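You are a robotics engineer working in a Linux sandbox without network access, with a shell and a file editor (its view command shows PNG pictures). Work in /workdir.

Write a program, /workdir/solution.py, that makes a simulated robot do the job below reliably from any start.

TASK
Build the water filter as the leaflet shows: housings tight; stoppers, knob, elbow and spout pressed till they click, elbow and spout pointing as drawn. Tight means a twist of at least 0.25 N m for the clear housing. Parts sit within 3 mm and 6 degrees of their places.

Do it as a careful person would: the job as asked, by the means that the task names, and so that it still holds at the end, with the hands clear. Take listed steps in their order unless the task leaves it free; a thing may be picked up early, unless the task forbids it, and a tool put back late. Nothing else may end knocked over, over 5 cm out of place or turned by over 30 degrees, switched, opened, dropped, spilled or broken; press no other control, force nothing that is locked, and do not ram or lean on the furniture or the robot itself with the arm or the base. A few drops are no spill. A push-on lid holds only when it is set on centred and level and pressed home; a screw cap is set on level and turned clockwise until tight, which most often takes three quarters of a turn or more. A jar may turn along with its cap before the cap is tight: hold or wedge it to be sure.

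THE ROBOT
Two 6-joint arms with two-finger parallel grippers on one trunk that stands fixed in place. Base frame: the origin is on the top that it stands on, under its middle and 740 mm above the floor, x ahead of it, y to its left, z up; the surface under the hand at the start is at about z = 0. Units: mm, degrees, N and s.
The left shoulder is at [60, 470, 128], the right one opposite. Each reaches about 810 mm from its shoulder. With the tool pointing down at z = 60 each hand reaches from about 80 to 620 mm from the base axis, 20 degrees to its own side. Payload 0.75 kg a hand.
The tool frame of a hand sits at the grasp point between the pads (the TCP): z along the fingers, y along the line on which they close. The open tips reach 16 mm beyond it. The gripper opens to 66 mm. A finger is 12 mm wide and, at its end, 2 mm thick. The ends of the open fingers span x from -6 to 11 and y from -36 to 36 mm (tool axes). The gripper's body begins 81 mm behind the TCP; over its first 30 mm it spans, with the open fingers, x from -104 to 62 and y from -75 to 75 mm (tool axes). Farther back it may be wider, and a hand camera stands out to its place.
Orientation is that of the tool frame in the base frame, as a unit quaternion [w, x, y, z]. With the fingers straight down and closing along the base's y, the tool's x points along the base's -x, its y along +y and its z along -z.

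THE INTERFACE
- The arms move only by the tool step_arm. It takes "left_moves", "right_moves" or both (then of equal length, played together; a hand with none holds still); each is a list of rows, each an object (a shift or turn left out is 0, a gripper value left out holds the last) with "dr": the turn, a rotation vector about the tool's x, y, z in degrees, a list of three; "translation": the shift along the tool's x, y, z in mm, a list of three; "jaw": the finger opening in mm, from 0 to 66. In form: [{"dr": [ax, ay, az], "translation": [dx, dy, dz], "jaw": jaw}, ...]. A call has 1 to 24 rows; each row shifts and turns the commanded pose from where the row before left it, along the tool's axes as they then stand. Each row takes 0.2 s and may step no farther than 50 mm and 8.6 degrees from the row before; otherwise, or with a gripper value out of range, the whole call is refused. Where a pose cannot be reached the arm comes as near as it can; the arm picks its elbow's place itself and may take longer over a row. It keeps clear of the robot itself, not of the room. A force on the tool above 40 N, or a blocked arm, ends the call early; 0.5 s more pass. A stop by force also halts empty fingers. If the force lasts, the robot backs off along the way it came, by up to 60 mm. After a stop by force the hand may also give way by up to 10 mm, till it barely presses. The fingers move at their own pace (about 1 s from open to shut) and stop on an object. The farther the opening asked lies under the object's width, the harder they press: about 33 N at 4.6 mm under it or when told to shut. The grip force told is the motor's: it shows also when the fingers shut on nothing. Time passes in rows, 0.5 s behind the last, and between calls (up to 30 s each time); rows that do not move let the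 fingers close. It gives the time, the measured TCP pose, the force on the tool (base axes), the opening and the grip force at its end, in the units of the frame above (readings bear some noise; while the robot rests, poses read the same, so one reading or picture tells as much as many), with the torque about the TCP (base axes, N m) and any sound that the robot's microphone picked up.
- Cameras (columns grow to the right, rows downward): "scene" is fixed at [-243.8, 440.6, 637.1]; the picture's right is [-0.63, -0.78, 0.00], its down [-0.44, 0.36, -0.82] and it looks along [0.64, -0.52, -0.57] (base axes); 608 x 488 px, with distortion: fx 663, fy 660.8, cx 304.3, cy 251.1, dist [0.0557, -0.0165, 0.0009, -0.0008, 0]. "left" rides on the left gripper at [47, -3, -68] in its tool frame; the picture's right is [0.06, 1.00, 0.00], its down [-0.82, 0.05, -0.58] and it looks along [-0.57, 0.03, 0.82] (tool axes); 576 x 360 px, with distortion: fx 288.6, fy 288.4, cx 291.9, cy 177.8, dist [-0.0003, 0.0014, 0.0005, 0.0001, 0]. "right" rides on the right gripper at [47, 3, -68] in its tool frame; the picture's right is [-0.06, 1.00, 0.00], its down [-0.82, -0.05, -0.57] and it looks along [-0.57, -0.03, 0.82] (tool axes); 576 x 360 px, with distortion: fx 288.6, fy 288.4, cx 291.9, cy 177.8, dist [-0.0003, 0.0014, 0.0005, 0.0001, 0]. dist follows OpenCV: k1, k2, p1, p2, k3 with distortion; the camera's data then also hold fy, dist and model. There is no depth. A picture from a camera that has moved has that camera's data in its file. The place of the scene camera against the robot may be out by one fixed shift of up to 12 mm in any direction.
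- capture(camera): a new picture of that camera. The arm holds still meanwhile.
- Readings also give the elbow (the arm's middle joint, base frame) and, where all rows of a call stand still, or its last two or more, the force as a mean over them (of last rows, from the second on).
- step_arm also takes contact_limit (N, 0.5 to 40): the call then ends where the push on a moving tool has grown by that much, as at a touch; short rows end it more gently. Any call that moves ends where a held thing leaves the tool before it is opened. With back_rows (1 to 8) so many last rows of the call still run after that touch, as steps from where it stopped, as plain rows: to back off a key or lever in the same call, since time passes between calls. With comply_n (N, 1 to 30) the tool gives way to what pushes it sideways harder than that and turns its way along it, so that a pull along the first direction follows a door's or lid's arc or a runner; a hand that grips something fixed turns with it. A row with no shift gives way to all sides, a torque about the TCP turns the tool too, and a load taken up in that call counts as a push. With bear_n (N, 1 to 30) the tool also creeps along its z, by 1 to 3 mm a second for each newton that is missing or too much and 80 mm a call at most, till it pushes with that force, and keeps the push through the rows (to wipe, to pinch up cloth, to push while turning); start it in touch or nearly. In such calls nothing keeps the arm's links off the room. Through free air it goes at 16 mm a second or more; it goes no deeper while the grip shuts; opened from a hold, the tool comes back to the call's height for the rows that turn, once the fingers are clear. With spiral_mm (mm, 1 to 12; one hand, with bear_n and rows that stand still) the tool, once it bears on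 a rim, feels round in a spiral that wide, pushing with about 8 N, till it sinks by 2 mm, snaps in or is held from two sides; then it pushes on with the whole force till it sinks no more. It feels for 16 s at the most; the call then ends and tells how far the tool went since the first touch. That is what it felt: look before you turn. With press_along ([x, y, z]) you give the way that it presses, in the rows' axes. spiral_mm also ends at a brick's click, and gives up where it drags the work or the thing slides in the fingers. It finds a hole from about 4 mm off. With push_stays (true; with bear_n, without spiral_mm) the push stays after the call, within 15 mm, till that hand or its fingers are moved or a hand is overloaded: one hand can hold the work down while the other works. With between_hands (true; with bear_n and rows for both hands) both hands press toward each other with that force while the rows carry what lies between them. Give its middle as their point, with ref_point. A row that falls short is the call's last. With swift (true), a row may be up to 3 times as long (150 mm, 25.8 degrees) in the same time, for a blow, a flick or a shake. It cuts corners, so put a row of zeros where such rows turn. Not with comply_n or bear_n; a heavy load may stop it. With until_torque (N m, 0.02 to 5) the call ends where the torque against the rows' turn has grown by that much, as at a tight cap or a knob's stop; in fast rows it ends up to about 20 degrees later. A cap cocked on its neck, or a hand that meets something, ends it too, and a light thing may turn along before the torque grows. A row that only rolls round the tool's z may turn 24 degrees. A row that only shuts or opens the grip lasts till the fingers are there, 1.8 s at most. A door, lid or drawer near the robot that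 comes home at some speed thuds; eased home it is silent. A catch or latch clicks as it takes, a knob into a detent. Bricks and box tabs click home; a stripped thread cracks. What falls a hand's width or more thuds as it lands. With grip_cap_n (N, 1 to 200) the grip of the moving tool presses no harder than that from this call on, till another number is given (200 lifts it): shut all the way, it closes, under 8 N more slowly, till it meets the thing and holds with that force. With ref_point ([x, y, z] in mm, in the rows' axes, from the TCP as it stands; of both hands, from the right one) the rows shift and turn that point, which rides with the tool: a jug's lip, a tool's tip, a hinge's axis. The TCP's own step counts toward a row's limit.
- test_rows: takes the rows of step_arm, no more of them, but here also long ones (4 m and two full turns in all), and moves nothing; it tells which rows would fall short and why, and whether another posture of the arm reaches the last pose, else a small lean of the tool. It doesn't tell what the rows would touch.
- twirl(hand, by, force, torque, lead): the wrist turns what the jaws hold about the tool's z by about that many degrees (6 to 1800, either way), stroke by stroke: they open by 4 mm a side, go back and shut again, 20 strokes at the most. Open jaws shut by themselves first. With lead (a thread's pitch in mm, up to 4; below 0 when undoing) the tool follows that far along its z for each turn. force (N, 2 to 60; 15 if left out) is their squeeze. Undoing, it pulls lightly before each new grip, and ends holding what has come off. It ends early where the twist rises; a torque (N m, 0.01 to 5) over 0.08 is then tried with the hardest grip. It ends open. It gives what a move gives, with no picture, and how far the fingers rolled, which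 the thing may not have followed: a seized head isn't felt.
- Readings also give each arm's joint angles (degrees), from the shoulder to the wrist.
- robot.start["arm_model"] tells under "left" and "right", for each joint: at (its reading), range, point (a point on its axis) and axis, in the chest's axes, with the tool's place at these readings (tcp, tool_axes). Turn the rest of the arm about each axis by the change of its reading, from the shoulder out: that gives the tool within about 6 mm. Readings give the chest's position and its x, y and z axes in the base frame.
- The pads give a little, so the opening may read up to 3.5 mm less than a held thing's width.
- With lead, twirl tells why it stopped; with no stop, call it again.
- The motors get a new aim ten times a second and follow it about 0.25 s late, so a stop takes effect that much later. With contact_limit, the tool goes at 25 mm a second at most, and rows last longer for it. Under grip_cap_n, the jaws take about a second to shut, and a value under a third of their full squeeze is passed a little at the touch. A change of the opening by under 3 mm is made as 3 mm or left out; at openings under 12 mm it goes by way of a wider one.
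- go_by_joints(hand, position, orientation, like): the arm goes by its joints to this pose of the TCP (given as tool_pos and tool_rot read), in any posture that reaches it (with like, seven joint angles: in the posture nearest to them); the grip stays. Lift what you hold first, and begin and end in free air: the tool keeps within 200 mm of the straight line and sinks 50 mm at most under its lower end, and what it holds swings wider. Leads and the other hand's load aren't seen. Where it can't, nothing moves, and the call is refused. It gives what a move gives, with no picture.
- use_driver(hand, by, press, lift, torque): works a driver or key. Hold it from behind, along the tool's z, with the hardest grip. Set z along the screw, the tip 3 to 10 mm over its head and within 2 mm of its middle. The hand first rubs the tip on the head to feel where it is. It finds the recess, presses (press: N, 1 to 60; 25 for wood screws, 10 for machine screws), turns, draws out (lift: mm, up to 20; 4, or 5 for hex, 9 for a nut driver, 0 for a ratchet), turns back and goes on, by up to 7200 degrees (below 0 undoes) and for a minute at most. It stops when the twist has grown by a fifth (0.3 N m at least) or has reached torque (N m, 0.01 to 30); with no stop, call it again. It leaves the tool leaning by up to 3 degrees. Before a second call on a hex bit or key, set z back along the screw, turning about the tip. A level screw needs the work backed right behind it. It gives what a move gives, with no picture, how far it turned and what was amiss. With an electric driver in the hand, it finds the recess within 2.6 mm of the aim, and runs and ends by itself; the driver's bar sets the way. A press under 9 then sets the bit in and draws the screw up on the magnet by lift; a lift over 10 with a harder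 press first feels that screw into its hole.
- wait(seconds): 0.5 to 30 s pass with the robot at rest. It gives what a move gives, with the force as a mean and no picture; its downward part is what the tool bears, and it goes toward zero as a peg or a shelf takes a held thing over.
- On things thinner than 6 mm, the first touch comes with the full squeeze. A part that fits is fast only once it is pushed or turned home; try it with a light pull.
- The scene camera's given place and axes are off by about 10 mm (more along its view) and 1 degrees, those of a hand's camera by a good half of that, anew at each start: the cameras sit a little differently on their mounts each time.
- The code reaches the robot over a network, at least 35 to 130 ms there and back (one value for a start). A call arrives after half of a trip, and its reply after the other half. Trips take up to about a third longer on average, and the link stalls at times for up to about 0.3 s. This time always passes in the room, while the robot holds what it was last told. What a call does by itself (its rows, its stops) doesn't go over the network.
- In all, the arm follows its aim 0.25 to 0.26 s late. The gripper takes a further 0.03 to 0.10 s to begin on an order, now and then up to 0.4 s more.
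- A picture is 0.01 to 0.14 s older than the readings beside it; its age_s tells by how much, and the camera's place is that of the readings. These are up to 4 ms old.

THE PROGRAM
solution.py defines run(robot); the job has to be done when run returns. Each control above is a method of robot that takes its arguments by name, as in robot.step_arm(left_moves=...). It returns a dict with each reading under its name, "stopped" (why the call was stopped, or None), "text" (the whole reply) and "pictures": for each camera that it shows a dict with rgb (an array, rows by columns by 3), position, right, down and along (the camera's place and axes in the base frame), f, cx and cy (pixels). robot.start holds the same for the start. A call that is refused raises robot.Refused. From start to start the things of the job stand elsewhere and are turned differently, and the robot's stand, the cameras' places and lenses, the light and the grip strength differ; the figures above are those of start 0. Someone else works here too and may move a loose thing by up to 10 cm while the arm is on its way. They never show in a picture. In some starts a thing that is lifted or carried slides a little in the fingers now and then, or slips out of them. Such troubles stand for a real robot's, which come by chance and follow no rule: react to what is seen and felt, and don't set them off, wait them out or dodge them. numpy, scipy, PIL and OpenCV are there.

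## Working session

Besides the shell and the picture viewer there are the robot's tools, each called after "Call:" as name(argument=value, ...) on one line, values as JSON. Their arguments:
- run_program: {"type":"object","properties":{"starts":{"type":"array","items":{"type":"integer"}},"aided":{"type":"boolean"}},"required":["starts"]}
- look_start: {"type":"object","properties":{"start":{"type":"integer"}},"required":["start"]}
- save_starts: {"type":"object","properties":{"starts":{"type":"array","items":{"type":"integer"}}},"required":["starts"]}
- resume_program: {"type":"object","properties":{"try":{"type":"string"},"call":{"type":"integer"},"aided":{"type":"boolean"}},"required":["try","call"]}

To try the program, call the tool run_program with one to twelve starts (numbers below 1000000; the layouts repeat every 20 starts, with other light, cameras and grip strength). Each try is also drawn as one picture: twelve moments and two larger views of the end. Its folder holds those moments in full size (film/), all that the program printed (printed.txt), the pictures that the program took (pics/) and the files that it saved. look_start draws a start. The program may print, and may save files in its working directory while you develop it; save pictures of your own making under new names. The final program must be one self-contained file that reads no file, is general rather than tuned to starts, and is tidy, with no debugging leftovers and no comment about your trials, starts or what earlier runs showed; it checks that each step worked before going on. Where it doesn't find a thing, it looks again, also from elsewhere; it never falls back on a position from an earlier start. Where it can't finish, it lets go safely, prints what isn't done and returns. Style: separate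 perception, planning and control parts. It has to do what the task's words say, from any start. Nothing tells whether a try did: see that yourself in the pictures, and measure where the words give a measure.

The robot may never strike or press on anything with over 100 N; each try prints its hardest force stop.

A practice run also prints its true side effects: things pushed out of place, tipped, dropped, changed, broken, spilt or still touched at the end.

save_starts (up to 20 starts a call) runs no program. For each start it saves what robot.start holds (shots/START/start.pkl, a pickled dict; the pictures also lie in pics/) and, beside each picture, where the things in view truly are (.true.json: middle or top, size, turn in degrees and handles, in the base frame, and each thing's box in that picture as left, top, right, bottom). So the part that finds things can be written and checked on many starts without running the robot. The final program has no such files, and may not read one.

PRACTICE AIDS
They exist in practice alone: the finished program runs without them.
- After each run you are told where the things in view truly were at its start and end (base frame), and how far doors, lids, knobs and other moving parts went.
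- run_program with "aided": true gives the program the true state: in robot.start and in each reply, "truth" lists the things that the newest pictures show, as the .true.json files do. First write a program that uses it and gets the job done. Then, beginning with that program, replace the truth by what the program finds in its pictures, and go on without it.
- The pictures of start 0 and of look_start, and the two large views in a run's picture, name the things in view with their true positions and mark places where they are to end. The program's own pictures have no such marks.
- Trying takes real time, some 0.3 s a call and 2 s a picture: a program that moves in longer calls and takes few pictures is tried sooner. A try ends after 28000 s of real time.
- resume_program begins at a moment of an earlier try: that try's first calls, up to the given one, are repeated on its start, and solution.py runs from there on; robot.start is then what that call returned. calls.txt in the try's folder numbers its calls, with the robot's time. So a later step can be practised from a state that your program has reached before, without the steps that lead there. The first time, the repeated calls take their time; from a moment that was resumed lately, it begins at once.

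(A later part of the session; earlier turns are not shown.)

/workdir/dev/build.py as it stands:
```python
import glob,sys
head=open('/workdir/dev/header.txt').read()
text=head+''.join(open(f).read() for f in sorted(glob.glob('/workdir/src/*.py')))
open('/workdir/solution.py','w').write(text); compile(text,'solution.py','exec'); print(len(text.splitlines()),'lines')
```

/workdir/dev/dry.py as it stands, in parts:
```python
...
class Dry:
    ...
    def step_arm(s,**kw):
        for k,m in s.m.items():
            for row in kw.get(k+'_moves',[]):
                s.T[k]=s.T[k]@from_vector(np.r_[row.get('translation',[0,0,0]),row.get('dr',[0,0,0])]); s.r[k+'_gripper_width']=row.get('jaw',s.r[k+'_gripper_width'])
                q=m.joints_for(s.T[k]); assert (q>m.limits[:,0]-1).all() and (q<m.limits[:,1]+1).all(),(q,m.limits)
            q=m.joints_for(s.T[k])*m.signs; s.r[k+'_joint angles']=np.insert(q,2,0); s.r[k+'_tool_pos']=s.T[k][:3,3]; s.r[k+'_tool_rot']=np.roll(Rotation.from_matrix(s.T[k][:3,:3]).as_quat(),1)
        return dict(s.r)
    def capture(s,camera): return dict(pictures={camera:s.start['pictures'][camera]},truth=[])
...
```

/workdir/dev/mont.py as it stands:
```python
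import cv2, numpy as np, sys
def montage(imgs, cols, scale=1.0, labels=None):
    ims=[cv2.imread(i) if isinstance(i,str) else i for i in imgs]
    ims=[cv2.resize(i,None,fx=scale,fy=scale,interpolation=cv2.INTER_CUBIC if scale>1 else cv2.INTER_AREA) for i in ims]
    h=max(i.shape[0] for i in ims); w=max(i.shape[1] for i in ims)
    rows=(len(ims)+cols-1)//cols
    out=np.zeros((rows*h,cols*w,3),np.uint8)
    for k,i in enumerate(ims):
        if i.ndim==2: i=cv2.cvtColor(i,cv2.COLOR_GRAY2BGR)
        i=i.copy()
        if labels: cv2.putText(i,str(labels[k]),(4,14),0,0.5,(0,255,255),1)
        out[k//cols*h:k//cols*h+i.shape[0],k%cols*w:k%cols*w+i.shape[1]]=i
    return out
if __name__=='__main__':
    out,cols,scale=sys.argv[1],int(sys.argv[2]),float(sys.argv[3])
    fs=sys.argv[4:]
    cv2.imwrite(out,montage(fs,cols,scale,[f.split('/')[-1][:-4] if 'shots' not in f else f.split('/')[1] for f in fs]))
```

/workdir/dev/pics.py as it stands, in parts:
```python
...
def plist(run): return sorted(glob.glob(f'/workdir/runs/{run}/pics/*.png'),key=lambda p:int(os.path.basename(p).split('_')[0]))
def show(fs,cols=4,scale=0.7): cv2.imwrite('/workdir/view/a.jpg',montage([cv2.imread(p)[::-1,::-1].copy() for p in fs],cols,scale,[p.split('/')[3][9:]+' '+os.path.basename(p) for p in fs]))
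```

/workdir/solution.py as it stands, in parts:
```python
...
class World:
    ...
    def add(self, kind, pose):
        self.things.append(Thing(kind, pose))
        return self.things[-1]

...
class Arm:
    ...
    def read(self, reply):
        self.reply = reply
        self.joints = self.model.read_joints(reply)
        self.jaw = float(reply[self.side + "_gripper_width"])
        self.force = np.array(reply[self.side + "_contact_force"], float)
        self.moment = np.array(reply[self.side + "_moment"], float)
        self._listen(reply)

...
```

```bash
cd /workdir && cat src/a_geometry.py src/d_kinematics.py src/f_calibration.py; python3 dev/build.py; awk 'length>120' solution.py; python3 - <<'E'
import ast,re,collections
s=open('/workdir/solution.py').read(); t=ast.parse(s)
names=set()
for n in ast.walk(t):
    if isinstance(n,(ast.FunctionDef,ast.ClassDef)): names.add(n.name)
    if isinstance(n,ast.Name) and isinstance(n.ctx,ast.Store): names.add(n.id)
    if isinstance(n,ast.Attribute) and isinstance(n.ctx,ast.Store): names.add(n.attr)
    if isinstance(n,ast.alias): names.add((n.asname or n.name))
c=collections.Counter(re.findall(r'\w+',s))
print([n for n in names if c[n]<2])
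E
```

```text
import collections
import contextlib
import copy
import functools

import cv2
import numpy as np
from scipy.linalg import block_diag
from scipy.sparse.csgraph import dijkstra
from scipy.spatial.transform import Rotation

# =============================================================================
# Geometry. A pose is a 4 x 4 matrix; lengths are in mm and angles in degrees.
# =============================================================================

UP = np.array([0.0, 0.0, 1.0])


def shift(x=0.0, y=0.0, z=0.0):
    pose = np.eye(4)
    pose[:3, 3] = x, y, z
    return pose


def turn(x=0.0, y=0.0, z=0.0):
    """The pose that turns by the rotation vector (x, y, z)."""
    pose = np.eye(4)
    pose[:3, :3] = cv2.Rodrigues(np.radians([x, y, z]))[0]
    return pose


def turn_of(pose):
    return Rotation.from_matrix(pose[:3, :3]).as_rotvec(degrees=True)


def from_vector(vector):
    """The pose for three shifts followed by three turns."""
    pose = turn(*vector[3:6])
    pose[:3, 3] = vector[:3]
    return pose


def to_vector(pose):
    return np.r_[pose[:3, 3], turn_of(pose)]


def inverse(pose):
    return np.linalg.inv(pose)


def apply(pose, points):
    return np.asarray(points, float) @ pose[:3, :3].T + pose[:3, 3]


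def length(vectors):
    return np.linalg.norm(vectors, axis=-1)


def unit(vectors):
    vectors = np.asarray(vectors, float)
    return vectors / np.maximum(length(vectors), 1e-12)[..., None]


def wrap(angle):
    return (angle + 180.0) % 360.0 - 180.0


def heading(vector):
    return float(np.degrees(np.arctan2(vector[1], vector[0])))


def angle_between(a, b):
    return float(np.degrees(np.arccos(np.clip(unit(a) @ unit(b), -1.0, 1.0))))


def grid_of(*ranges):
    return np.stack(np.meshgrid(*ranges, indexing="ij"), -1).reshape(-1, len(ranges)).astype(float)


def blend(start, end, share):
    """The pose that lies this share of the straight way from start to end."""
    pose = start @ turn(*(share * turn_of(inverse(start) @ end)))
    pose[:3, 3] = start[:3, 3] + share * (end[:3, 3] - start[:3, 3])
    return pose


def from_axes(x, y, z, origin):
    pose = np.eye(4)
    u, _, vt = np.linalg.svd(np.column_stack([x, y, z]))
    pose[:3, :3] = u @ vt
    pose[:3, 3] = origin
    return pose


def carry_motion(pose):
    """The matrix that carries a small motion (three shifts, three turns) out of this pose's frame."""
    matrix = np.kron(np.eye(2), pose[:3, :3])
    matrix[:3, 3:] = np.radians(np.cross(pose[:3, 3], pose[:3, :3].T).T)
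    return matrix


# =============================================================================
# Kinematics: where a hand truly is for given joint readings, and the reverse.
# =============================================================================

JOINT_AXES = (2, 1, 1, 2, 1, 2)
JOINT_SHIFTS = np.array([(0, 0, 0), (0, 0, 0), (60, 0, 300), (0, 0, 200), (0, 0, 100), (0, 0, 199.7)])
REAL_JOINTS = [0, 1, 3, 4, 5, 6]


def chain(root, joints):
    """The poses of the six links (the last is the tool) for one or many rows of joint angles."""
    joints = np.radians(joints)
    poses = []
    for k, axis in enumerate(JOINT_AXES):
        link = np.tile(shift(*JOINT_SHIFTS[k]), joints.shape[:-1] + (1, 1))
        i, j = (axis + 1) % 3, (axis + 2) % 3
        link[..., i, i] = link[..., j, j] = np.cos(joints[..., k])
        link[..., j, i] = np.sin(joints[..., k])
        link[..., i, j] = -link[..., j, i]
        poses.append((poses[-1] if poses else root) @ link)
    return poses


def solve_chain(root, tools):
    """Joint angles (elbow up, wrist bent down) for tool poses; not a number where out of reach."""
    tools = inverse(root) @ tools
    upper, fore, hand = length(JOINT_SHIFTS[2]), JOINT_SHIFTS[3:5, 2].sum(), JOINT_SHIFTS[5, 2]
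    crank = np.arctan2(JOINT_SHIFTS[2, 0], JOINT_SHIFTS[2, 2])
    wrist = tools[..., :3, 3] - hand * tools[..., :3, 2]
    span = length(wrist)
    span = np.where((span < upper + fore) & (span > 50), span, np.nan)
    waist = np.arctan2(wrist[..., 1], wrist[..., 0])
    shoulder = (np.arctan2(length(wrist[..., :2]), wrist[..., 2]) - crank
                - np.arccos((upper ** 2 + span ** 2 - fore ** 2) / (2 * upper * span)))
    elbow = np.pi + crank - np.arccos((upper ** 2 + fore ** 2 - span ** 2) / (2 * upper * fore))
    zero = np.zeros_like(waist)
    forearm = chain(np.eye(4), np.degrees(np.stack([waist, shoulder, elbow, zero, zero, zero], -1)))[2]
    rest = np.swapaxes(forearm[..., :3, :3], -1, -2) @ tools[..., :3, :3]
    return np.degrees(np.stack([waist, shoulder, elbow, np.arctan2(rest[..., 1, 2], rest[..., 0, 2]),
                                np.arccos(np.clip(rest[..., 2, 2], -1, 1)),
                                np.arctan2(rest[..., 2, 1], -rest[..., 2, 0])], -1))


class ArmModel:
    """One arm with its hand camera. Root, joint offsets and camera mount are found by calibration."""

    def __init__(self, side, start):
        data = start["arm_model"][side]
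        sense = np.sign(data["axis"][0][2])
        self.side = side
        self.signs = np.array([sense, 1, 1, sense, 1, sense])
        self.limits = np.sort(np.array(data["range"])[REAL_JOINTS] * self.signs[:, None], axis=1)
        self.nominal_root = shift(*np.round(np.add(start["chest position"], data["point"][1])))
        self.nominal_mount = inverse(self.read_tool(start)) @ given_camera_pose(start["pictures"][side])
        self.set_errors(np.zeros(18))

    def set_errors(self, errors):
        self.errors = errors
        self.root = self.nominal_root @ from_vector(errors[:6])
        self.offsets = errors[6:12]
        self.mount = self.nominal_mount @ from_vector(errors[12:])

    def read_tool(self, reply):
        pose = shift(*reply[self.side + "_tool_pos"])
        pose[:3, :3] = Rotation.from_quat(np.roll(reply[self.side + "_tool_rot"], -1)).as_matrix()
        return pose

    def read_joints(self, reply):
        """The joint readings, made finer by the reading of the tool's pose."""
        joints = np.array(reply[self.side + "_joint angles"])[REAL_JOINTS] * self.signs
        links = chain(self.nominal_root, joints)
        weights = np.repeat([1 / 0.15, 1 / 0.05], 3)
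        slope = joint_motions(links, links[-1]) * weights[:, None]
        miss = to_vector(inverse(links[-1]) @ self.read_tool(reply)) * weights
        return joints + np.linalg.solve(slope.T @ slope + np.eye(6) / 0.035 ** 2, slope.T @ miss)

    def links(self, joints):
        return chain(self.root, joints + self.offsets)

    def tool(self, joints):
        return self.links(joints)[-1]

    def nominal_tool(self, joints):
        """The tool's pose as the robot reads it and is told it."""
        return chain(self.nominal_root, joints)[-1]

    def joints_for(self, tools):
        return solve_chain(self.root, tools) - self.offsets


def joint_motions(links, frame):
    """Columns: the small motion, in this frame, that one degree of each joint gives the hand."""
    return np.column_stack([carry_motion(inverse(frame) @ link)[:, 3 + axis]
                            for link, axis in zip(links, JOINT_AXES)])


def given_camera_pose(picture):
    return from_axes(picture["right"], picture["down"], picture["along"], picture["position"])


# =============================================================================
# Perception, part two: calibrating both arms on the things that they see.
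# =============================================================================

ARM_SPREADS = np.r_[[6, 6, 4, 1, 1, 1], [2.5, 1.5, 1.5, 4, 3, 2], [4, 3.5, 8, 0.4, 0.4, 0.4]]
READING_SPREADS = np.array([0.3, 0.3, 0.4, 0.08, 0.08, 0.08])
SHAPE_SPREADS = np.array([0.2, 0.2, 0.5, 0.4, 0.4, 0.05])
FINGER_SPREADS = np.array([0.15, 0.1, 0.3, 0.3, 0.3, 0.1])
FINGERTIP_SPREAD = 9.0


class Calibration:
    """Least squares over the arms' errors and the poses of resting things, from all sightings of them."""

    def __init__(self, models):
        self.models = models
        self.values = np.zeros(18 * len(models))
        self.stiffness = np.diag(1 / np.tile(ARM_SPREADS, len(models)) ** 2)
        self.homes, self.columns, self.sightings = {}, {}, []
        for model in models:
            typical = model.joints_for(shift(*(model.root[:3, 3] * (1, 0.3, 1) + (280, 0, 0))) @ turn(y=180))
            slope = self._camera_slope(model, typical, model.tool(typical))[:3]
            slope[:, self._arm_columns(model)][:, 12:] = 0
            self.stiffness += slope.T @ slope / FINGERTIP_SPREAD ** 2
        self.covariance = np.linalg.inv(self.stiffness)

    def _arm_columns(self, model):
        first = 18 * self.models.index(model)
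        return slice(first, first + 18)

    def _camera_slope(self, model, joints, frame):
        """How the camera moves, in this frame, with each unknown."""
        links = model.links(joints)
        slope = np.zeros((6, len(self.values)))
        slope[:, self._arm_columns(model)] = np.hstack([
            carry_motion(inverse(frame) @ model.root), joint_motions(links, frame),
            carry_motion(inverse(frame) @ links[-1] @ model.mount)])
        return slope

    def add_thing(self, thing, home, covariance):
        """Takes in a thing that is thought to be at home, within this covariance."""
        self.homes[thing] = home
        self.columns[thing] = slice(len(self.values), len(self.values) + 6)
        self.values = np.r_[self.values, to_vector(inverse(home) @ thing.pose)]
        self.stiffness = block_diag(self.stiffness, np.linalg.inv(covariance))
        self.covariance = block_diag(self.covariance, covariance)

    def _expect(self, model, joints, thing):
        """The pose of a thing (None: the fingers) in the camera, its slope by the unknowns, and its noise."""
        tool = model.tool(joints)
        pose = tool if thing is None else thing.pose
        slope = -self._camera_slope(model, joints, pose)
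        if thing is None:
            slope[:, self._arm_columns(model)][:, :12] = 0
            noise = np.diag(FINGER_SPREADS ** 2)
        else:
            slope[:, self.columns[thing]] = np.eye(6)
            noise = spread_about(tool, pose, READING_SPREADS) + np.diag(SHAPE_SPREADS ** 2)
        return inverse(tool @ model.mount) @ pose, slope, noise

    def doubt(self, view, thing):
        """The covariance of where the thing will show in this view."""
        _, slope, noise = self._expect(view.model, view.joints, thing)
        return slope @ self.covariance @ slope.T + noise

    def camera_doubt(self, view, pose):
        """The covariance of where a thing that truly has this pose will show in this view."""
        slope = self._camera_slope(view.model, view.joints, pose)
        return slope @ self.covariance @ slope.T

    def add_sighting(self, view, thing, fit, weight=1.0):
        values, axes = np.linalg.eigh(weight * fit.information + 1e-9 * np.eye(6))
        root = np.sqrt(np.maximum(values, 1e-9))[:, None] * axes.T
        self.sightings.append((view.model, view.joints, thing, inverse(view.pose) @ fit.pose, root,
                               np.linalg.solve(root.T, weight * fit.pull)))

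    def finger_sightings(self, model):
        return sum(sighting[0] is model and sighting[2] is None for sighting in self.sightings)

    def forget_things(self):
        """Drops all sightings but those of the fingers."""
        self.sightings = [sighting for sighting in self.sightings if sighting[2] is None]

    def solve(self, rounds=3):
        for number in range(rounds):
            matrix, pull = self.stiffness.copy(), -self.stiffness @ self.values
            for model, joints, thing, seen, root, target in self.sightings:
                expected, slope, noise = self._expect(model, joints, thing)
                miss = target - root @ to_vector(inverse(seen) @ expected)
                weight = np.linalg.inv(np.eye(6) + root @ noise @ root.T)
                if number:
                    weight /= 1 + miss @ weight @ miss / 16
                slope = root @ slope
                matrix += slope.T @ weight @ slope
                pull += slope.T @ weight @ miss
            self.covariance = np.linalg.inv(matrix)
            self.values = self.values + self.covariance @ pull
            for model in self.models:
                model.set_errors(self.values[self._arm_columns(model)])
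            for thing, columns in self.columns.items():
                thing.pose = self.homes[thing] @ from_vector(self.values[columns])
2658 lines
[]
```

```bash
cd /workdir && cp solution.py dev/fallback055.py && md5sum solution.py
```

```text
5a0e10d927f02864c7f2e7c011016ab6  solution.py
```

Call:
run_program(starts=[260,262,265,268,270,272,274,276])

```text
start 260: the program ran to its end; ended at 1517 s after 916 calls; force stops 0; side effects: none; picture: runs/055_start260/film.png
truly, at the start (base frame, mm): filter base middle [365.0, -134.0, 33.0], turned 110.0 degrees; seal ring middle [316.0, 274.0, 14.0], turned -90.0 degrees; sediment cartridge middle [493.0, 106.0, 49.0], turned -90.0 degrees; seal ring middle [316.0, 190.0, 14.0], turned -90.0 degrees; carbon cartridge middle [493.0, 274.0, 49.0], turned -90.0 degrees; seal ring middle [316.0, 106.0, 14.0], turned -90.0 degrees; ceramic cartridge middle [493.0, 190.0, 49.0], turned -90.0 degrees; drip catcher middle [354.0, -493.0, 14.0], turned -111.0 degrees; green stopper middle [413.0, 274.0, 13.0], turned -90.0 degrees; clear housing middle [496.0, -366.0, 72.0], turned -90.0 degrees; green stopper middle [379.0, 174.0, 13.0], turned -43.0 degrees; clear housing middle [496.0, -450.0, 72.0], turned -90.0 degrees; green stopper middle [402.0, 233.0, 13.0], turned 163.0 degrees; clear housing middle [496.0, -534.0, 72.0], turned -90.0 degrees; inlet elbow middle [384.0, -361.0, 12.0], turned 178.0 degrees; valve knob middle [313.0, -375.0, 13.0], turned -90.0 degrees
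truly, at the end (base frame, mm): filter base middle [365.0, -134.0, 33.0], turned 110.0 degrees; seal ring middle [300.0, -56.0, 35.0], turned 80.0 degrees; sediment cartridge middle [366.0, -235.0, 94.0], turned 125.0 degrees; seal ring middle [334.0, -146.0, 35.0], turned 154.0 degrees; carbon cartridge middle [333.0, -146.0, 94.0], turned -145.0 degrees; seal ring middle [366.0, -235.0, 34.0], turned 125.0 degrees; ceramic cartridge middle [301.0, -56.0, 94.0], turned -175.0 degrees; drip catcher middle [396.0, -90.0, 42.0], turned 110.0 degrees; clear housing middle [301.0, -57.0, 105.0], turned -15.0 degrees; clear housing middle [366.0, -235.0, 105.0], turned -133.0 degrees; green stopper middle [333.0, -146.0, 140.0], turned -12.0 degrees; clear housing middle [333.0, -146.0, 105.0], turned -105.0 degrees; inlet elbow middle [450.0, -238.0, 52.0], turned 111.0 degrees; valve knob middle [425.0, -168.0, 46.0], turned -70.0 degrees; spout middle [381.0, -47.0, 110.0], turned 111.0 degrees; parts tray middle [397.0, -449.0, 12.0], turned -90.0 degrees

start 262: the program ran to its end; ended at 1485 s after 938 calls; force stops 0; side effects: none; picture: runs/055_start262/film.png
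truly, at the start (base frame, mm): filter base middle [378.0, -105.0, 33.0], turned 3.0 degrees; seal ring middle [303.0, 331.0, 14.0], turned -87.0 degrees; sediment cartridge middle [488.0, 172.0, 49.0], turned -87.0 degrees; seal ring middle [307.0, 247.0, 14.0], turned -87.0 degrees; carbon cartridge middle [480.0, 340.0, 49.0], turned -87.0 degrees; seal ring middle [311.0, 163.0, 14.0], turned -87.0 degrees; ceramic cartridge middle [484.0, 256.0, 49.0], turned -87.0 degrees; drip catcher middle [309.0, -410.0, 14.0], turned -17.0 degrees; green stopper middle [400.0, 336.0, 13.0], turned -87.0 degrees; clear housing middle [496.0, -316.0, 72.0], turned -90.0 degrees; green stopper middle [320.0, 98.0, 12.0], turned -175.0 degrees; clear housing middle [496.0, -400.0, 72.0], turned -90.0 degrees; green stopper middle [428.0, 227.0, 13.0], turned -122.0 degrees; clear housing middle [496.0, -484.0, 72.0], turned -90.0 degrees; inlet elbow middle [423.0, -283.0, 14.0], turned -17.0 degrees; valve knob middle [313.0, -325.0, 13.0], turned -90.0 degrees
truly, at the end (base frame, mm): filter base middle [371.0, -115.0, 33.0], turned -1.0 degrees; seal ring middle [466.0, -83.0, 35.0], turned 11.0 degrees; sediment cartridge middle [276.0, -80.0, 94.0], turned -156.0 degrees; seal ring middle [276.0, -79.0, 35.0], turned 48.0 degrees; carbon cartridge middle [372.0, -81.0, 94.0], turned -148.0 degrees; seal ring middle [372.0, -81.0, 35.0], turned 12.0 degrees; ceramic cartridge middle [466.0, -82.0, 94.0], turned 119.0 degrees; drip catcher middle [399.0, -160.0, 42.0], turned 179.0 degrees; green stopper middle [372.0, -81.0, 140.0], turned 96.0 degrees; clear housing middle [371.0, -81.0, 105.0], turned -141.0 degrees; green stopper middle [466.0, -82.0, 140.0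], turned 3.0 degrees; clear housing middle [466.0, -83.0, 105.0], turned 176.0 degrees; green stopper middle [276.0, -80.0, 140.0], turned -3.0 degrees; clear housing middle [276.0, -80.0, 105.0], turned -125.0 degrees; inlet elbow middle [244.0, -157.0, 52.0], turned -2.0 degrees; valve knob middle [318.0, -159.0, 46.0], turned 134.0 degrees

start 265: the program ran to its end; ended at 1228 s after 764 calls; force stops 0; side effects: none; picture: runs/055_start265/film.png
truly, at the start (base frame, mm): filter base middle [309.0, -67.0, 33.0], turned 5.0 degrees; seal ring middle [316.0, 324.0, 14.0], turned -90.0 degrees; sediment cartridge middle [493.0, 156.0, 49.0], turned -90.0 degrees; seal ring middle [316.0, 240.0, 14.0], turned -90.0 degrees; carbon cartridge middle [493.0, 324.0, 49.0], turned -90.0 degrees; seal ring middle [316.0, 156.0, 14.0], turned -90.0 degrees; ceramic cartridge middle [493.0, 240.0, 49.0], turned -90.0 degrees; drip catcher middle [313.0, -455.0, 14.0], turned 139.0 degrees; green stopper middle [413.0, 324.0, 13.0], turned -90.0 degrees; clear housing middle [496.0, -316.0, 72.0], turned -90.0 degrees; green stopper middle [393.0, 91.0, 12.0], turned 176.0 degrees; clear housing middle [496.0, -400.0, 72.0], turned -90.0 degrees; green stopper middle [390.0, 198.0, 13.0], turned 164.0 degrees; clear housing middle [496.0, -484.0, 72.0], turned -90.0 degrees; inlet elbow middle [393.0, -322.0, 24.0], turned -90.0 degrees; valve knob middle [347.0, -333.0, 13.0], turned 7.0 degrees
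truly, at the end (base frame, mm): filter base middle [308.0, -69.0, 33.0], turned 4.0 degrees; seal ring middle [400.0, -30.0, 35.0], turned 94.0 degrees; sediment cartridge middle [211.0, -41.0, 94.0], turned -100.0 degrees; seal ring middle [211.0, -41.0, 35.0], turned 49.0 degrees; carbon cartridge middle [306.0, -36.0, 94.0], turned -116.0 degrees; seal ring middle [304.0, -35.0, 34.0], turned -116.0 degrees; ceramic cartridge middle [400.0, -29.0, 94.0], turned -131.0 degrees; drip catcher middle [340.0, -112.0, 42.0], turned 4.0 degrees; green stopper middle [306.0, -36.0, 140.0], turned 124.0 degrees; clear housing middle [305.0, -35.0, 105.0], turned -91.0 degrees; green stopper middle [400.0, -29.0, 140.0], turned 52.0 degrees; clear housing middle [400.0, -29.0, 105.0], turned -151.0 degrees; green stopper middle [211.0, -41.0, 140.0], turned 154.0 degrees; clear housing middle [211.0, -41.0, 105.0], turned 104.0 degrees; inlet elbow middle [184.0, -121.0, 52.0], turned 3.0 degrees; valve knob middle [258.0, -116.0, 46.0], turned 101.0 degrees

start 268: the program ran to its end; ended at 1288 s after 816 calls; force stops 0; side effects: none; picture: runs/055_start268/film.png
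truly, at the start (base frame, mm): filter base middle [320.0, -92.0, 33.0], turned 96.0 degrees; seal ring middle [316.0, 324.0, 14.0], turned -90.0 degrees; sediment cartridge middle [493.0, 156.0, 49.0], turned -90.0 degrees; seal ring middle [316.0, 240.0, 14.0], turned -90.0 degrees; carbon cartridge middle [493.0, 324.0, 49.0], turned -90.0 degrees; seal ring middle [316.0, 156.0, 14.0], turned -90.0 degrees; ceramic cartridge middle [493.0, 240.0, 49.0], turned -90.0 degrees; drip catcher middle [321.0, -421.0, 14.0], turned 69.0 degrees; green stopper middle [413.0, 324.0, 13.0], turned -90.0 degrees; clear housing middle [496.0, -316.0, 72.0], turned -90.0 degrees; green stopper middle [429.0, 273.0, 13.0], turned -175.0 degrees; clear housing middle [496.0, -400.0, 72.0], turned -90.0 degrees; green stopper middle [414.0, 119.0, 13.0], turned 113.0 degrees; clear housing middle [496.0, -484.0, 72.0], turned -90.0 degrees; valve knob middle [374.0, -305.0, 13.0], turned 161.0 degrees; spout middle [410.0, -444.0, 80.0], turned -90.0 degrees
truly, at the end (base frame, mm): filter base middle [321.0, -92.0, 33.0], turned 95.0 degrees; seal ring middle [280.0, 0.0, 35.0], turned 19.0 degrees; sediment cartridge middle [295.0, -189.0, 94.0], turned 153.0 degrees; seal ring middle [288.0, -95.0, 35.0], turned 18.0 degrees; carbon cartridge middle [287.0, -95.0, 94.0], turned -131.0 degrees; ceramic cartridge middle [280.0, -1.0, 94.0], turned -115.0 degrees; drip catcher middle [363.0, -59.0, 42.0], turned -85.0 degrees; clear housing middle [279.0, 0.0, 105.0], turned -42.0 degrees; clear housing middle [287.0, -95.0, 105.0], turned -15.0 degrees; clear housing middle [295.0, -190.0, 105.0], turned 12.0 degrees; inlet elbow middle [376.0, -215.0, 52.0], turned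 98.0 degrees; valve knob middle [369.0, -140.0, 46.0], turned -134.0 degrees; spout middle [395.0, 41.0, 110.0], turned -163.0 degrees; parts tray middle [397.0, -401.0, 12.0], turned -90.0 degrees; red towel middle [499.0, 590.0, 23.0], its own corners [[538.0, 620.0, 6.0], [544.0, 707.0, 15.0], [511.0, 577.0, 56.0], [421.0, 473.0, 1.0]], 20% lying open
The spout has clicked, but does not point as drawn.

start 270: the program ran to its end; ended at 1657 s after 961 calls; force stops 0; side effects: none; picture: runs/055_start270/film.png
truly, at the start (base frame, mm): filter base middle [345.0, -45.0, 33.0], turned 150.0 degrees; seal ring middle [301.0, 395.0, 14.0], turned -88.0 degrees; sediment cartridge middle [484.0, 233.0, 49.0], turned -88.0 degrees; seal ring middle [304.0, 311.0, 14.0], turned -88.0 degrees; carbon cartridge middle [478.0, 401.0, 49.0], turned -88.0 degrees; seal ring middle [307.0, 227.0, 14.0], turned -88.0 degrees; ceramic cartridge middle [481.0, 317.0, 49.0], turned -88.0 degrees; drip catcher middle [329.0, -247.0, 14.0], turned -2.0 degrees; green stopper middle [398.0, 398.0, 13.0], turned -88.0 degrees; clear housing middle [496.0, -266.0, 72.0], turned -90.0 degrees; green stopper middle [374.0, 269.0, 13.0], turned 8.0 degrees; clear housing middle [496.0, -350.0, 72.0], turned -90.0 degrees; green stopper middle [416.0, 266.0, 13.0], turned -22.0 degrees; clear housing middle [496.0, -434.0, 72.0], turned -90.0 degrees; inlet elbow middle [434.0, -281.0, 12.0], turned 6.0 degrees; valve knob middle [368.0, -386.0, 13.0], turned 167.0 degrees
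truly, at the end (base frame, mm): filter base middle [353.0, -62.0, 33.0], turned 152.0 degrees; seal ring middle [254.0, -48.0, 35.0], turned 20.0 degrees; sediment cartridge middle [421.0, -135.0, 94.0], turned 140.0 degrees; seal ring middle [338.0, -93.0, 35.0], turned 64.0 degrees; carbon cartridge middle [337.0, -91.0, 94.0], turned -131.0 degrees; seal ring middle [422.0, -136.0, 34.0], turned 81.0 degrees; ceramic cartridge middle [253.0, -47.0, 94.0], turned -130.0 degrees; drip catcher middle [346.0, -8.0, 42.0], turned 152.0 degrees; green stopper middle [421.0, -135.0, 140.0], turned 78.0 degrees; clear housing middle [337.0, -92.0, 105.0], turned -77.0 degrees; clear housing middle [253.0, -48.0, 105.0], turned -19.0 degrees; green stopper middle [253.0, -47.0, 140.0], turned 69.0 degrees; clear housing middle [421.0, -136.0, 105.0], turned -167.0 degrees; inlet elbow middle [485.0, -81.0, 52.0], turned 153.0 degrees; valve knob middle [419.0, -47.0, 46.0], turned 65.0 degrees; spout middle [306.0, 13.0, 110.0], turned 154.0 degrees

start 272: the program ran to its end; ended at 1264 s after 781 calls; force stops 0; side effects: none; picture: runs/055_start272/film.png
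truly, at the start (base frame, mm): filter base middle [294.0, -50.0, 33.0], turned 171.0 degrees; seal ring middle [260.0, 313.0, 14.0], turned -89.0 degrees; sediment cartridge middle [441.0, 149.0, 49.0], turned -89.0 degrees; seal ring middle [262.0, 229.0, 14.0], turned -89.0 degrees; carbon cartridge middle [437.0, 317.0, 49.0], turned -89.0 degrees; seal ring middle [264.0, 145.0, 14.0], turned -89.0 degrees; ceramic cartridge middle [439.0, 233.0, 49.0], turned -89.0 degrees; drip catcher middle [294.0, -450.0, 14.0], turned 178.0 degrees; green stopper middle [357.0, 315.0, 13.0], turned -89.0 degrees; clear housing middle [446.0, -316.0, 72.0], turned -90.0 degrees; green stopper middle [321.0, 131.0, 13.0], turned -132.0 degrees; clear housing middle [446.0, -400.0, 72.0], turned -90.0 degrees; green stopper middle [388.0, 112.0, 13.0], turned -64.0 degrees; clear housing middle [446.0, -484.0, 72.0], turned -90.0 degrees; inlet elbow middle [366.0, -329.0, 12.0], turned 77.0 degrees; valve knob middle [255.0, -384.0, 13.0], turned 126.0 degrees
truly, at the end (base frame, mm): filter base middle [293.0, -51.0, 33.0], turned 170.0 degrees; seal ring middle [194.0, -68.0, 35.0], turned 69.0 degrees; sediment cartridge middle [381.0, -100.0, 94.0], turned 171.0 degrees; seal ring middle [287.0, -84.0, 35.0], turned 65.0 degrees; carbon cartridge middle [287.0, -84.0, 94.0], turned -145.0 degrees; seal ring middle [381.0, -100.0, 34.0], turned -113.0 degrees; ceramic cartridge middle [194.0, -68.0, 94.0], turned -145.0 degrees; drip catcher middle [271.0, -1.0, 42.0], turned 170.0 degrees; clear housing middle [381.0, -100.0, 105.0], turned 77.0 degrees; clear housing middle [288.0, -84.0, 105.0], turned 122.0 degrees; clear housing middle [194.0, -68.0, 105.0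], turned 115.0 degrees; inlet elbow middle [426.0, -29.0, 52.0], turned 172.0 degrees; valve knob middle [352.0, -16.0, 46.0], turned -154.0 degrees; spout middle [226.0, 6.0, 110.0], turned 170.0 degrees; parts tray middle [347.0, -399.0, 12.0], turned -90.0 degrees; red towel middle [448.0, 591.0, 23.0], its own corners [[488.0, 620.0, 6.0], [494.0, 708.0, 15.0], [461.0, 577.0, 56.0], [370.0, 473.0, 1.0]], 20% lying open

start 274: the program ran to its end; ended at 1451 s after 890 calls; force stops 5, the hardest at 42 N; side effects: none; picture: runs/055_start274/film.png
truly, at the start (base frame, mm): filter base middle [344.0, -196.0, 33.0], turned 90.0 degrees; seal ring middle [316.0, 224.0, 14.0], turned -90.0 degrees; sediment cartridge middle [493.0, 56.0, 49.0], turned -90.0 degrees; seal ring middle [316.0, 140.0, 14.0], turned -90.0 degrees; carbon cartridge middle [493.0, 224.0, 49.0], turned -90.0 degrees; seal ring middle [316.0, 56.0, 14.0], turned -90.0 degrees; ceramic cartridge middle [493.0, 140.0, 49.0], turned -90.0 degrees; drip catcher middle [330.0, -562.0, 14.0], turned 127.0 degrees; green stopper middle [413.0, 224.0, 13.0], turned -90.0 degrees; clear housing middle [496.0, -416.0, 72.0], turned -90.0 degrees; green stopper middle [379.0, 95.0, 13.0], turned 102.0 degrees; clear housing middle [496.0, -500.0, 72.0], turned -90.0 degrees; green stopper middle [446.0, 101.0, 13.0], turned -100.0 degrees; clear housing middle [496.0, -584.0, 72.0], turned -90.0 degrees; inlet elbow middle [301.0, -400.0, 12.0], turned 70.0 degrees; valve knob middle [336.0, -456.0, 13.0], turned -84.0 degrees
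truly, at the end (base frame, mm): filter base middle [344.0, -197.0, 33.0], turned 91.0 degrees; seal ring middle [309.0, -102.0, 35.0], turned 79.0 degrees; sediment cartridge middle [311.0, -292.0, 94.0], turned 76.0 degrees; seal ring middle [310.0, -197.0, 35.0], turned 105.0 degrees; carbon cartridge middle [310.0, -197.0, 94.0], turned -74.0 degrees; seal ring middle [312.0, -292.0, 35.0], turned 105.0 degrees; ceramic cartridge middle [309.0, -102.0, 94.0], turned -119.0 degrees; drip catcher middle [389.0, -166.0, 42.0], turned 91.0 degrees; clear housing middle [312.0, -292.0, 105.0], turned 87.0 degrees; green stopper middle [311.0, -292.0, 140.0], turned -77.0 degrees; clear housing middle [310.0, -197.0, 105.0], turned -138.0 degrees; clear housing middle [309.0, -102.0, 105.0], turned 161.0 degrees; inlet elbow middle [390.0, -323.0, 52.0], turned 92.0 degrees; valve knob middle [389.0, -248.0, 46.0], turned 159.0 degrees; spout middle [388.0, -120.0, 110.0], turned 92.0 degrees; parts tray middle [395.0, -499.0, 12.0], turned -90.0 degrees

start 276: the program ran to its end; ended at 1365 s after 885 calls; force stops 0; side effects: none; picture: runs/055_start276/film.png
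truly, at the start (base frame, mm): filter base middle [322.0, -82.0, 33.0], turned 156.0 degrees; seal ring middle [299.0, 317.0, 14.0], turned -87.0 degrees; sediment cartridge middle [485.0, 158.0, 49.0], turned -87.0 degrees; seal ring middle [304.0, 233.0, 14.0], turned -87.0 degrees; carbon cartridge middle [476.0, 326.0, 49.0], turned -87.0 degrees; seal ring middle [308.0, 149.0, 14.0], turned -87.0 degrees; ceramic cartridge middle [480.0, 242.0, 49.0], turned -87.0 degrees; drip catcher middle [313.0, -440.0, 14.0], turned -90.0 degrees; green stopper middle [396.0, 322.0, 13.0], turned -87.0 degrees; clear housing middle [496.0, -316.0, 72.0], turned -90.0 degrees; green stopper middle [431.0, 259.0, 13.0], turned -67.0 degrees; clear housing middle [496.0, -400.0, 72.0], turned -90.0 degrees; green stopper middle [411.0, 197.0, 13.0], turned -71.0 degrees; clear housing middle [496.0, -484.0, 72.0], turned -90.0 degrees; inlet elbow middle [380.0, -318.0, 12.0], turned -179.0 degrees; valve knob middle [305.0, -304.0, 13.0], turned 83.0 degrees
truly, at the end (base frame, mm): filter base middle [324.0, -78.0, 33.0], turned 154.0 degrees; seal ring middle [223.0, -67.0, 35.0], turned 82.0 degrees; sediment cartridge middle [394.0, -150.0, 94.0], turned 170.0 degrees; seal ring middle [309.0, -107.0, 35.0], turned 49.0 degrees; carbon cartridge middle [309.0, -109.0, 94.0], turned -144.0 degrees; seal ring middle [394.0, -150.0, 34.0], turned -98.0 degrees; ceramic cartridge middle [223.0, -67.0, 94.0], turned -157.0 degrees; drip catcher middle [315.0, -25.0, 42.0], turned -26.0 degrees; clear housing middle [224.0, -67.0, 105.0], turned 75.0 degrees; green stopper middle [223.0, -67.0, 140.0], turned 116.0 degrees; clear housing middle [309.0, -108.0, 105.0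], turned 154.0 degrees; green stopper middle [309.0, -109.0, 140.0], turned 135.0 degrees; clear housing middle [395.0, -150.0, 105.0], turned -16.0 degrees; inlet elbow middle [457.0, -93.0, 52.0], turned 155.0 degrees; valve knob middle [390.0, -61.0, 46.0], turned 102.0 degrees; spout middle [274.0, -6.0, 110.0], turned 153.0 degrees
```

```bash
cd /workdir; ls runs/055_start268; wc -l runs/055_start268/calls.txt; tail -75 runs/055_start268/calls.txt | cut -c1-200
```

```text
calls.txt
film
film.png
pics
printed.txt
solution.py
816 runs/055_start268/calls.txt
742 1131.4 s capture
743 1133.3 s step_arm
744 1133.4 s capture
745 1134.5 s step_arm
746 1136.7 s step_arm
747 1136.7 s capture
748 1164.0 s step_arm
749 1168.8 s step_arm
750 1172.2 s step_arm
751 1172.9 s step_arm
752 1173.0 s capture
753 1173.9 s step_arm
754 1174.7 s step_arm
755 1175.5 s step_arm
756 1177.0 s step_arm
757 1177.8 s step_arm
758 1178.6 s step_arm
759 1179.4 s step_arm
760 1180.5 s step_arm
761 1182.1 s step_arm
762 1183.0 s step_arm
763 1188.4 s step_arm
764 1192.0 s step_arm
765 1193.0 s step_arm
766 1193.0 s capture
767 1194.1 s step_arm
768 1194.9 s step_arm
769 1195.7 s step_arm
770 1196.4 s step_arm
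771 1197.2 s step_arm
772 1198.0 s step_arm
773 1198.8 s step_arm
774 1199.5 s step_arm
775 1199.6 s capture
776 1200.8 s step_arm
777 1201.8 s step_arm
778 1203.5 s step_arm
779 1203.6 s capture
780 1208.4 s step_arm
781 1213.0 s step_arm
782 1214.2 s step_arm
783 1214.2 s capture
784 1217.7 s step_arm
785 1217.7 s capture
786 1221.1 s step_arm
787 1221.2 s capture
788 1229.3 s step_arm
789 1230.5 s step_arm
790 1233.7 s step_arm
791 1233.8 s capture
792 1234.7 s step_arm
793 1235.4 s step_arm
794 1236.3 s step_arm
795 1239.5 s step_arm
796 1240.3 s step_arm
797 1241.3 s step_arm
798 1242.2 s step_arm
799 1245.2 s step_arm
800 1249.2 s step_arm
801 1251.9 s step_arm
802 1253.3 s step_arm
803 1253.3 s capture
804 1256.3 s step_arm
805 1256.3 s capture
806 1259.2 s step_arm
807 1259.2 s capture
808 1264.6 s step_arm
809 1269.2 s step_arm
810 1270.6 s step_arm
811 1270.6 s capture
812 1274.2 s step_arm
813 1274.2 s capture
814 1277.6 s step_arm
815 1277.7 s capture
816 1288.2 s step_arm
```

```bash
cd /workdir && grep -n -i "stop\|force" runs/055_start274/calls.txt | cut -c1-220 | head -20; cat dev/pics.py
```

```text
import cv2,glob,sys,os
sys.path.insert(0,'/workdir/dev')
from mont import montage
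def plist(run): return sorted(glob.glob(f'/workdir/runs/{run}/pics/*.png'),key=lambda p:int(os.path.basename(p).split('_')[0]))
def show(fs,cols=4,scale=0.7): cv2.imwrite('/workdir/view/a.jpg',montage([cv2.imread(p)[::-1,::-1].copy() for p in fs],cols,scale,[p.split('/')[3][9:]+' '+os.path.basename(p) for p in fs]))
```

```bash
cd /workdir && python3 - <<'E'
exec(open('/workdir/dev/pics.py').read())
f=plist('055_start268'); print([os.path.basename(p) for p in f[-14:]])
show(f[-13:-1],4,0.7)
E
```

```text
['805_right.png', '819_right.png', '828_right.png', '832_right.png', '836_left.png', '838_left.png', '840_left.png', '845_left.png', '857_right.png', '859_right.png', '861_right.png', '865_left.png', '867_left.png', '869_left.png']
```

View /workdir/view/a.jpg

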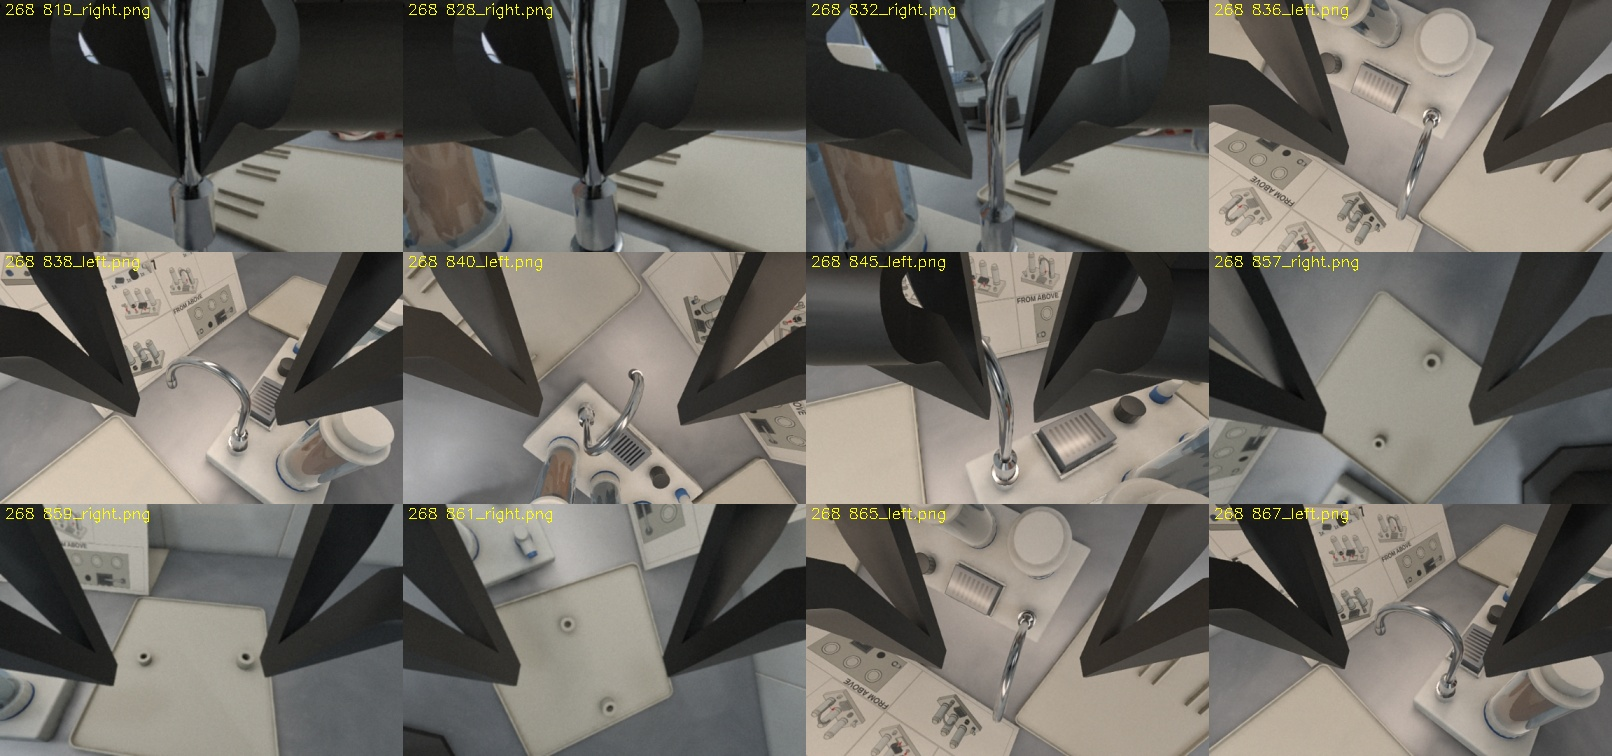

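```bash
cd /workdir && awk '/MOVE spout/{f=1} f' runs/047_start180/log.txt | cut -c1-170; ls runs | sed 's/_start/ /' | awk '{l=$2%20; if(l==0||l==8||l==10||l==14) print $1"_start"$2}' | while read r; do [ -f runs/$r/snaps.pkl ] && echo $r $(grep -c "MOVE spout" runs/$r/log.txt); done | tr '\n' ';'
```

```text
[806] MOVE spout [ 407.5 -495.9   78.8] y-90 t3 right w9 lean10 cost11.4 -> [365.9  -9.4  38. ] d16.0,16.0 1312s
[810]   track v97 q1.11 n355 [-0.2 -0.3  0.4] [-0.3 -0.3 -0. ]
[816]   grip jaw 8.3 33.2 off [ 1.1  0.2 -1. ] TRUE [ 409. -497.   81.] y-89.0 t1
[820]   inhand v98 q1.27 n284 [ 0.3 -0.6 -0.7] [-0.7 -1.7 -0.4]
[820]   socket 0.79 n286 [-0.2 -0.1  0.3] [-0.1 -0.1  0.1]
[834]   bear 7.0 [365.9  -9.9  37.7] f [-1.4 -2.2  2.2]
[835]   bear 7.0 [365.8  -9.9  35.2] f [4.1 5.2 4.3]
[836]   inhand v99 q1.18 n274 [ 1.   0.7 -0.4] [ 0.7 -0.9 -0.3]
[836]   lower BLOCKED [ 1.1  0.2 -3.5] f [4.1 5.2 4.3]
[838]   inhand v100 q1.28 n271 [-0.3  0.3 -0.1] [ 0.3  0.3 -0. ]
[838]   socket 0.84 n270 [-0.1  0.1  0.3] [-0.1 -0.   0. ]
[845]   lower ok [0.5 0.3 2.1] f [-1.9 -3.2  1.5]
[849]   track v101 q1.13 n286 [ 0.9 -0.7  0.3] [0.5 0.2 0.8]
[849]   put spout [403.5 -31.4 112.2] y150 t0 sure 
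[849] MOVE spout [403.5 -31.4 112.2] y150 t0 left w9 lean20 cost7.0 -> [365.7  -9.4  34.3] d12.0,16.0 1382s
[854]   track v102 q1.18 n356 [-0.9  1.2 -1.1] [-0.1  2.4  0.4]
[861]   grip jaw 8.3 33.1 off [-0.6  0.2  0.5] 
[865]   inhand v103 q1.04 n323 [ 0.8 -0.3  0. ] [ 0.1 -1.2 -0. ]
[865]   socket 0.77 n90 [ 0.7  0.3 -0.4] [-0.  -0.1 -0.2]
[878]   bear 7.0 [366.   -8.4  37.2] f [ 5.8 -4.5 10.3]
[878]   lower ok [-0.3  0.7  3.3] f [ 5.8 -4.5 10.3]
[889]   socket 0.57 n464 [-0.7  0.3 -0.1] [-0.1 -0.1  0.2]
[891]   rollfit v106 q1.04 n624 [-0.3 -0.8 -1.5] [ 1.4 -0.6  4.8]
[891]   ROLL 4.67 TRUE [384. -47. 110.] y115.0 t1 TRUE [ 366. -134.   33.] y110.0 t0
[900]   socket 0.60 n442 [-0.2 -0.4 -0. ] [-0.  0.  0.]
[902]   rollfit v109 q1.01 n601 [-0.7 -0.9 -2.6] [ 0.3 -0.4 -0.3]
[902]   ROLL -0.31  TRUE [ 366. -134.   33.] y110.0 t0
[903] << heard: snap
[903]   bear 12.0 [366.9  -7.5  36. ] f [-2.3  1.8  8.2]
[907]   track v110 q1.04 n359 [-0.8 -0.3 -0.2] [-0.6  0.5  0.1]
[907]   put spout [380.1 -48.2 108. ] y110 t1 sure 
[914]   find v113 r30 spout ['1.11  [379.1 -49.  109. ] y110 t1']
[914]   socket 0.75 n574 [ 0.4  0.  -0.3] [-0.1 -0.1 -0.1]
[914] EXAMINE True spout [379.4 -49.  109. ] y110 t1 
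[915] END 1490s cpu 220s views 114
029_start0 5;030_start0 2;030_start8 2;032_start30 0;032_start34 1;036_start20 2;036_start28 1;038_start60 2;038_start70 0;039_start20 1;039_start28 1;039_start30 4;039_start34 2;040_start80 2;040_start88 1;040_start90 1;040_start94 1;041_start80 1;043_start80 1;043_start88 8;043_start90 1;043_start94 1;044_start140 2;044_start148 2;044_start150 1;044_start154 2;047_start180 2;
```

```bash
cd /workdir && cat > solution.py <<'E'
def brief(r):
    print([l for l in r["text"].splitlines() if l.startswith(("left_tool_pos", "left_contact", "left_gripper", "heard", "left_moment"))],
          [(t["name"], t["centre"], t["yaw"], t["tilt"]) for t in r.get("truth") or [] if t["name"] in ("spout", "filter base")])
def run(robot):
    brief(robot.start)
    brief(robot.capture(camera="left"))
    brief(robot.step_arm(left_moves=[{"jaw": 0.0}], grip_cap_n=200))
    brief(robot.capture(camera="left"))
    brief(robot.capture(camera="scene"))
E
```

```text
(no output)
```

Call:
resume_program(try="055_start268", call=796, aided=true)

```text
start 268: the program ran to its end; ended at 1242 s after 4 calls; force stops 0; side effects: filter spout is still touched; picture: runs/056_start268/film.png
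truly, at the start (base frame, mm): filter base middle [320.0, -92.0, 33.0], turned 96.0 degrees; seal ring middle [316.0, 324.0, 14.0], turned -90.0 degrees; sediment cartridge middle [493.0, 156.0, 49.0], turned -90.0 degrees; seal ring middle [316.0, 240.0, 14.0], turned -90.0 degrees; carbon cartridge middle [493.0, 324.0, 49.0], turned -90.0 degrees; seal ring middle [316.0, 156.0, 14.0], turned -90.0 degrees; ceramic cartridge middle [493.0, 240.0, 49.0], turned -90.0 degrees; drip catcher middle [321.0, -421.0, 14.0], turned 69.0 degrees; green stopper middle [413.0, 324.0, 13.0], turned -90.0 degrees; clear housing middle [496.0, -316.0, 72.0], turned -90.0 degrees; green stopper middle [429.0, 273.0, 13.0], turned -175.0 degrees; clear housing middle [496.0, -400.0, 72.0], turned -90.0 degrees; green stopper middle [414.0, 119.0, 13.0], turned 113.0 degrees; clear housing middle [496.0, -484.0, 72.0], turned -90.0 degrees; valve knob middle [374.0, -305.0, 13.0], turned 161.0 degrees; spout middle [410.0, -444.0, 80.0], turned -90.0 degrees
truly, at the end (base frame, mm): filter base middle [320.0, -92.0, 33.0], turned 95.0 degrees; sediment cartridge middle [295.0, -190.0, 94.0], turned 153.0 degrees; seal ring middle [287.0, -96.0, 35.0], turned 18.0 degrees; carbon cartridge middle [286.0, -95.0, 94.0], turned -131.0 degrees; ceramic cartridge middle [278.0, -1.0, 94.0], turned -114.0 degrees; drip catcher middle [362.0, -59.0, 42.0], turned -85.0 degrees; clear housing middle [278.0, -1.0, 105.0], turned -42.0 degrees; clear housing middle [286.0, -95.0, 105.0], turned -14.0 degrees; clear housing middle [295.0, -190.0, 105.0], turned 12.0 degrees; inlet elbow middle [376.0, -214.0, 52.0], turned 99.0 degrees; valve knob middle [369.0, -140.0, 46.0], turned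 -134.0 degrees; spout middle [395.0, 42.0, 110.0], turned -162.0 degrees; parts tray middle [398.0, 240.0, 6.0], turned -90.0 degrees; leaflet middle [643.0, -80.0, 133.0], turned -90.0 degrees; parts tray middle [397.0, -401.0, 12.0], turned -90.0 degrees
['left_tool_pos: [362.3, 31.4, 96.0]', 'left_contact_force: [1.5, -2.6, 4.3]', 'left_moment: [0.27, 0.1, 0.0]', 'left_gripper_width: 20.8', 'left_gripper_force: 0.0'] [('filter base', [319.0, -92.0, 33.0], 95.0, 0), ('spout', [396.0, 42.0, 109.0], -165.0, 3)]
[] [('filter base', [319.0, -92.0, 33.0], 95.0, 0), ('spout', [396.0, 42.0, 109.0], -165.0, 3)]
['left_tool_pos: [361.8, 30.5, 96.8]', 'left_contact_force: [-1.7, 1.0, 7.2]', 'left_moment: [-0.45, -0.81, 0.08]', 'left_gripper_width: 8.3', 'left_gripper_force: 33.0', 'heard: snap'] [('filter base', [320.0, -92.0, 33.0], 95.0, 0), ('spout', [395.0, 42.0, 110.0], -162.0, 1)]
[] [('filter base', [320.0, -92.0, 33.0], 95.0, 0), ('spout', [395.0, 42.0, 110.0], -162.0, 1)]
[] [('filter base', [320.0, -92.0, 33.0], 95.0, 0), ('spout', [395.0, 42.0, 110.0], -162.0, 1)]
```

```bash
cd /workdir && cp dev/fallback055.py solution.py && python3 - <<'E'
exec(open('/workdir/dev/pics.py').read())
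f=plist('056_start268'); print([os.path.basename(p) for p in f])
g=[p for p in f if 'left' in p][-2:]
show([p for p in plist('055_start268') if '845_' in p]+g,3,1.1)
E
```

```text
['852_left.png', '854_left.png', '855_scene.png']
```

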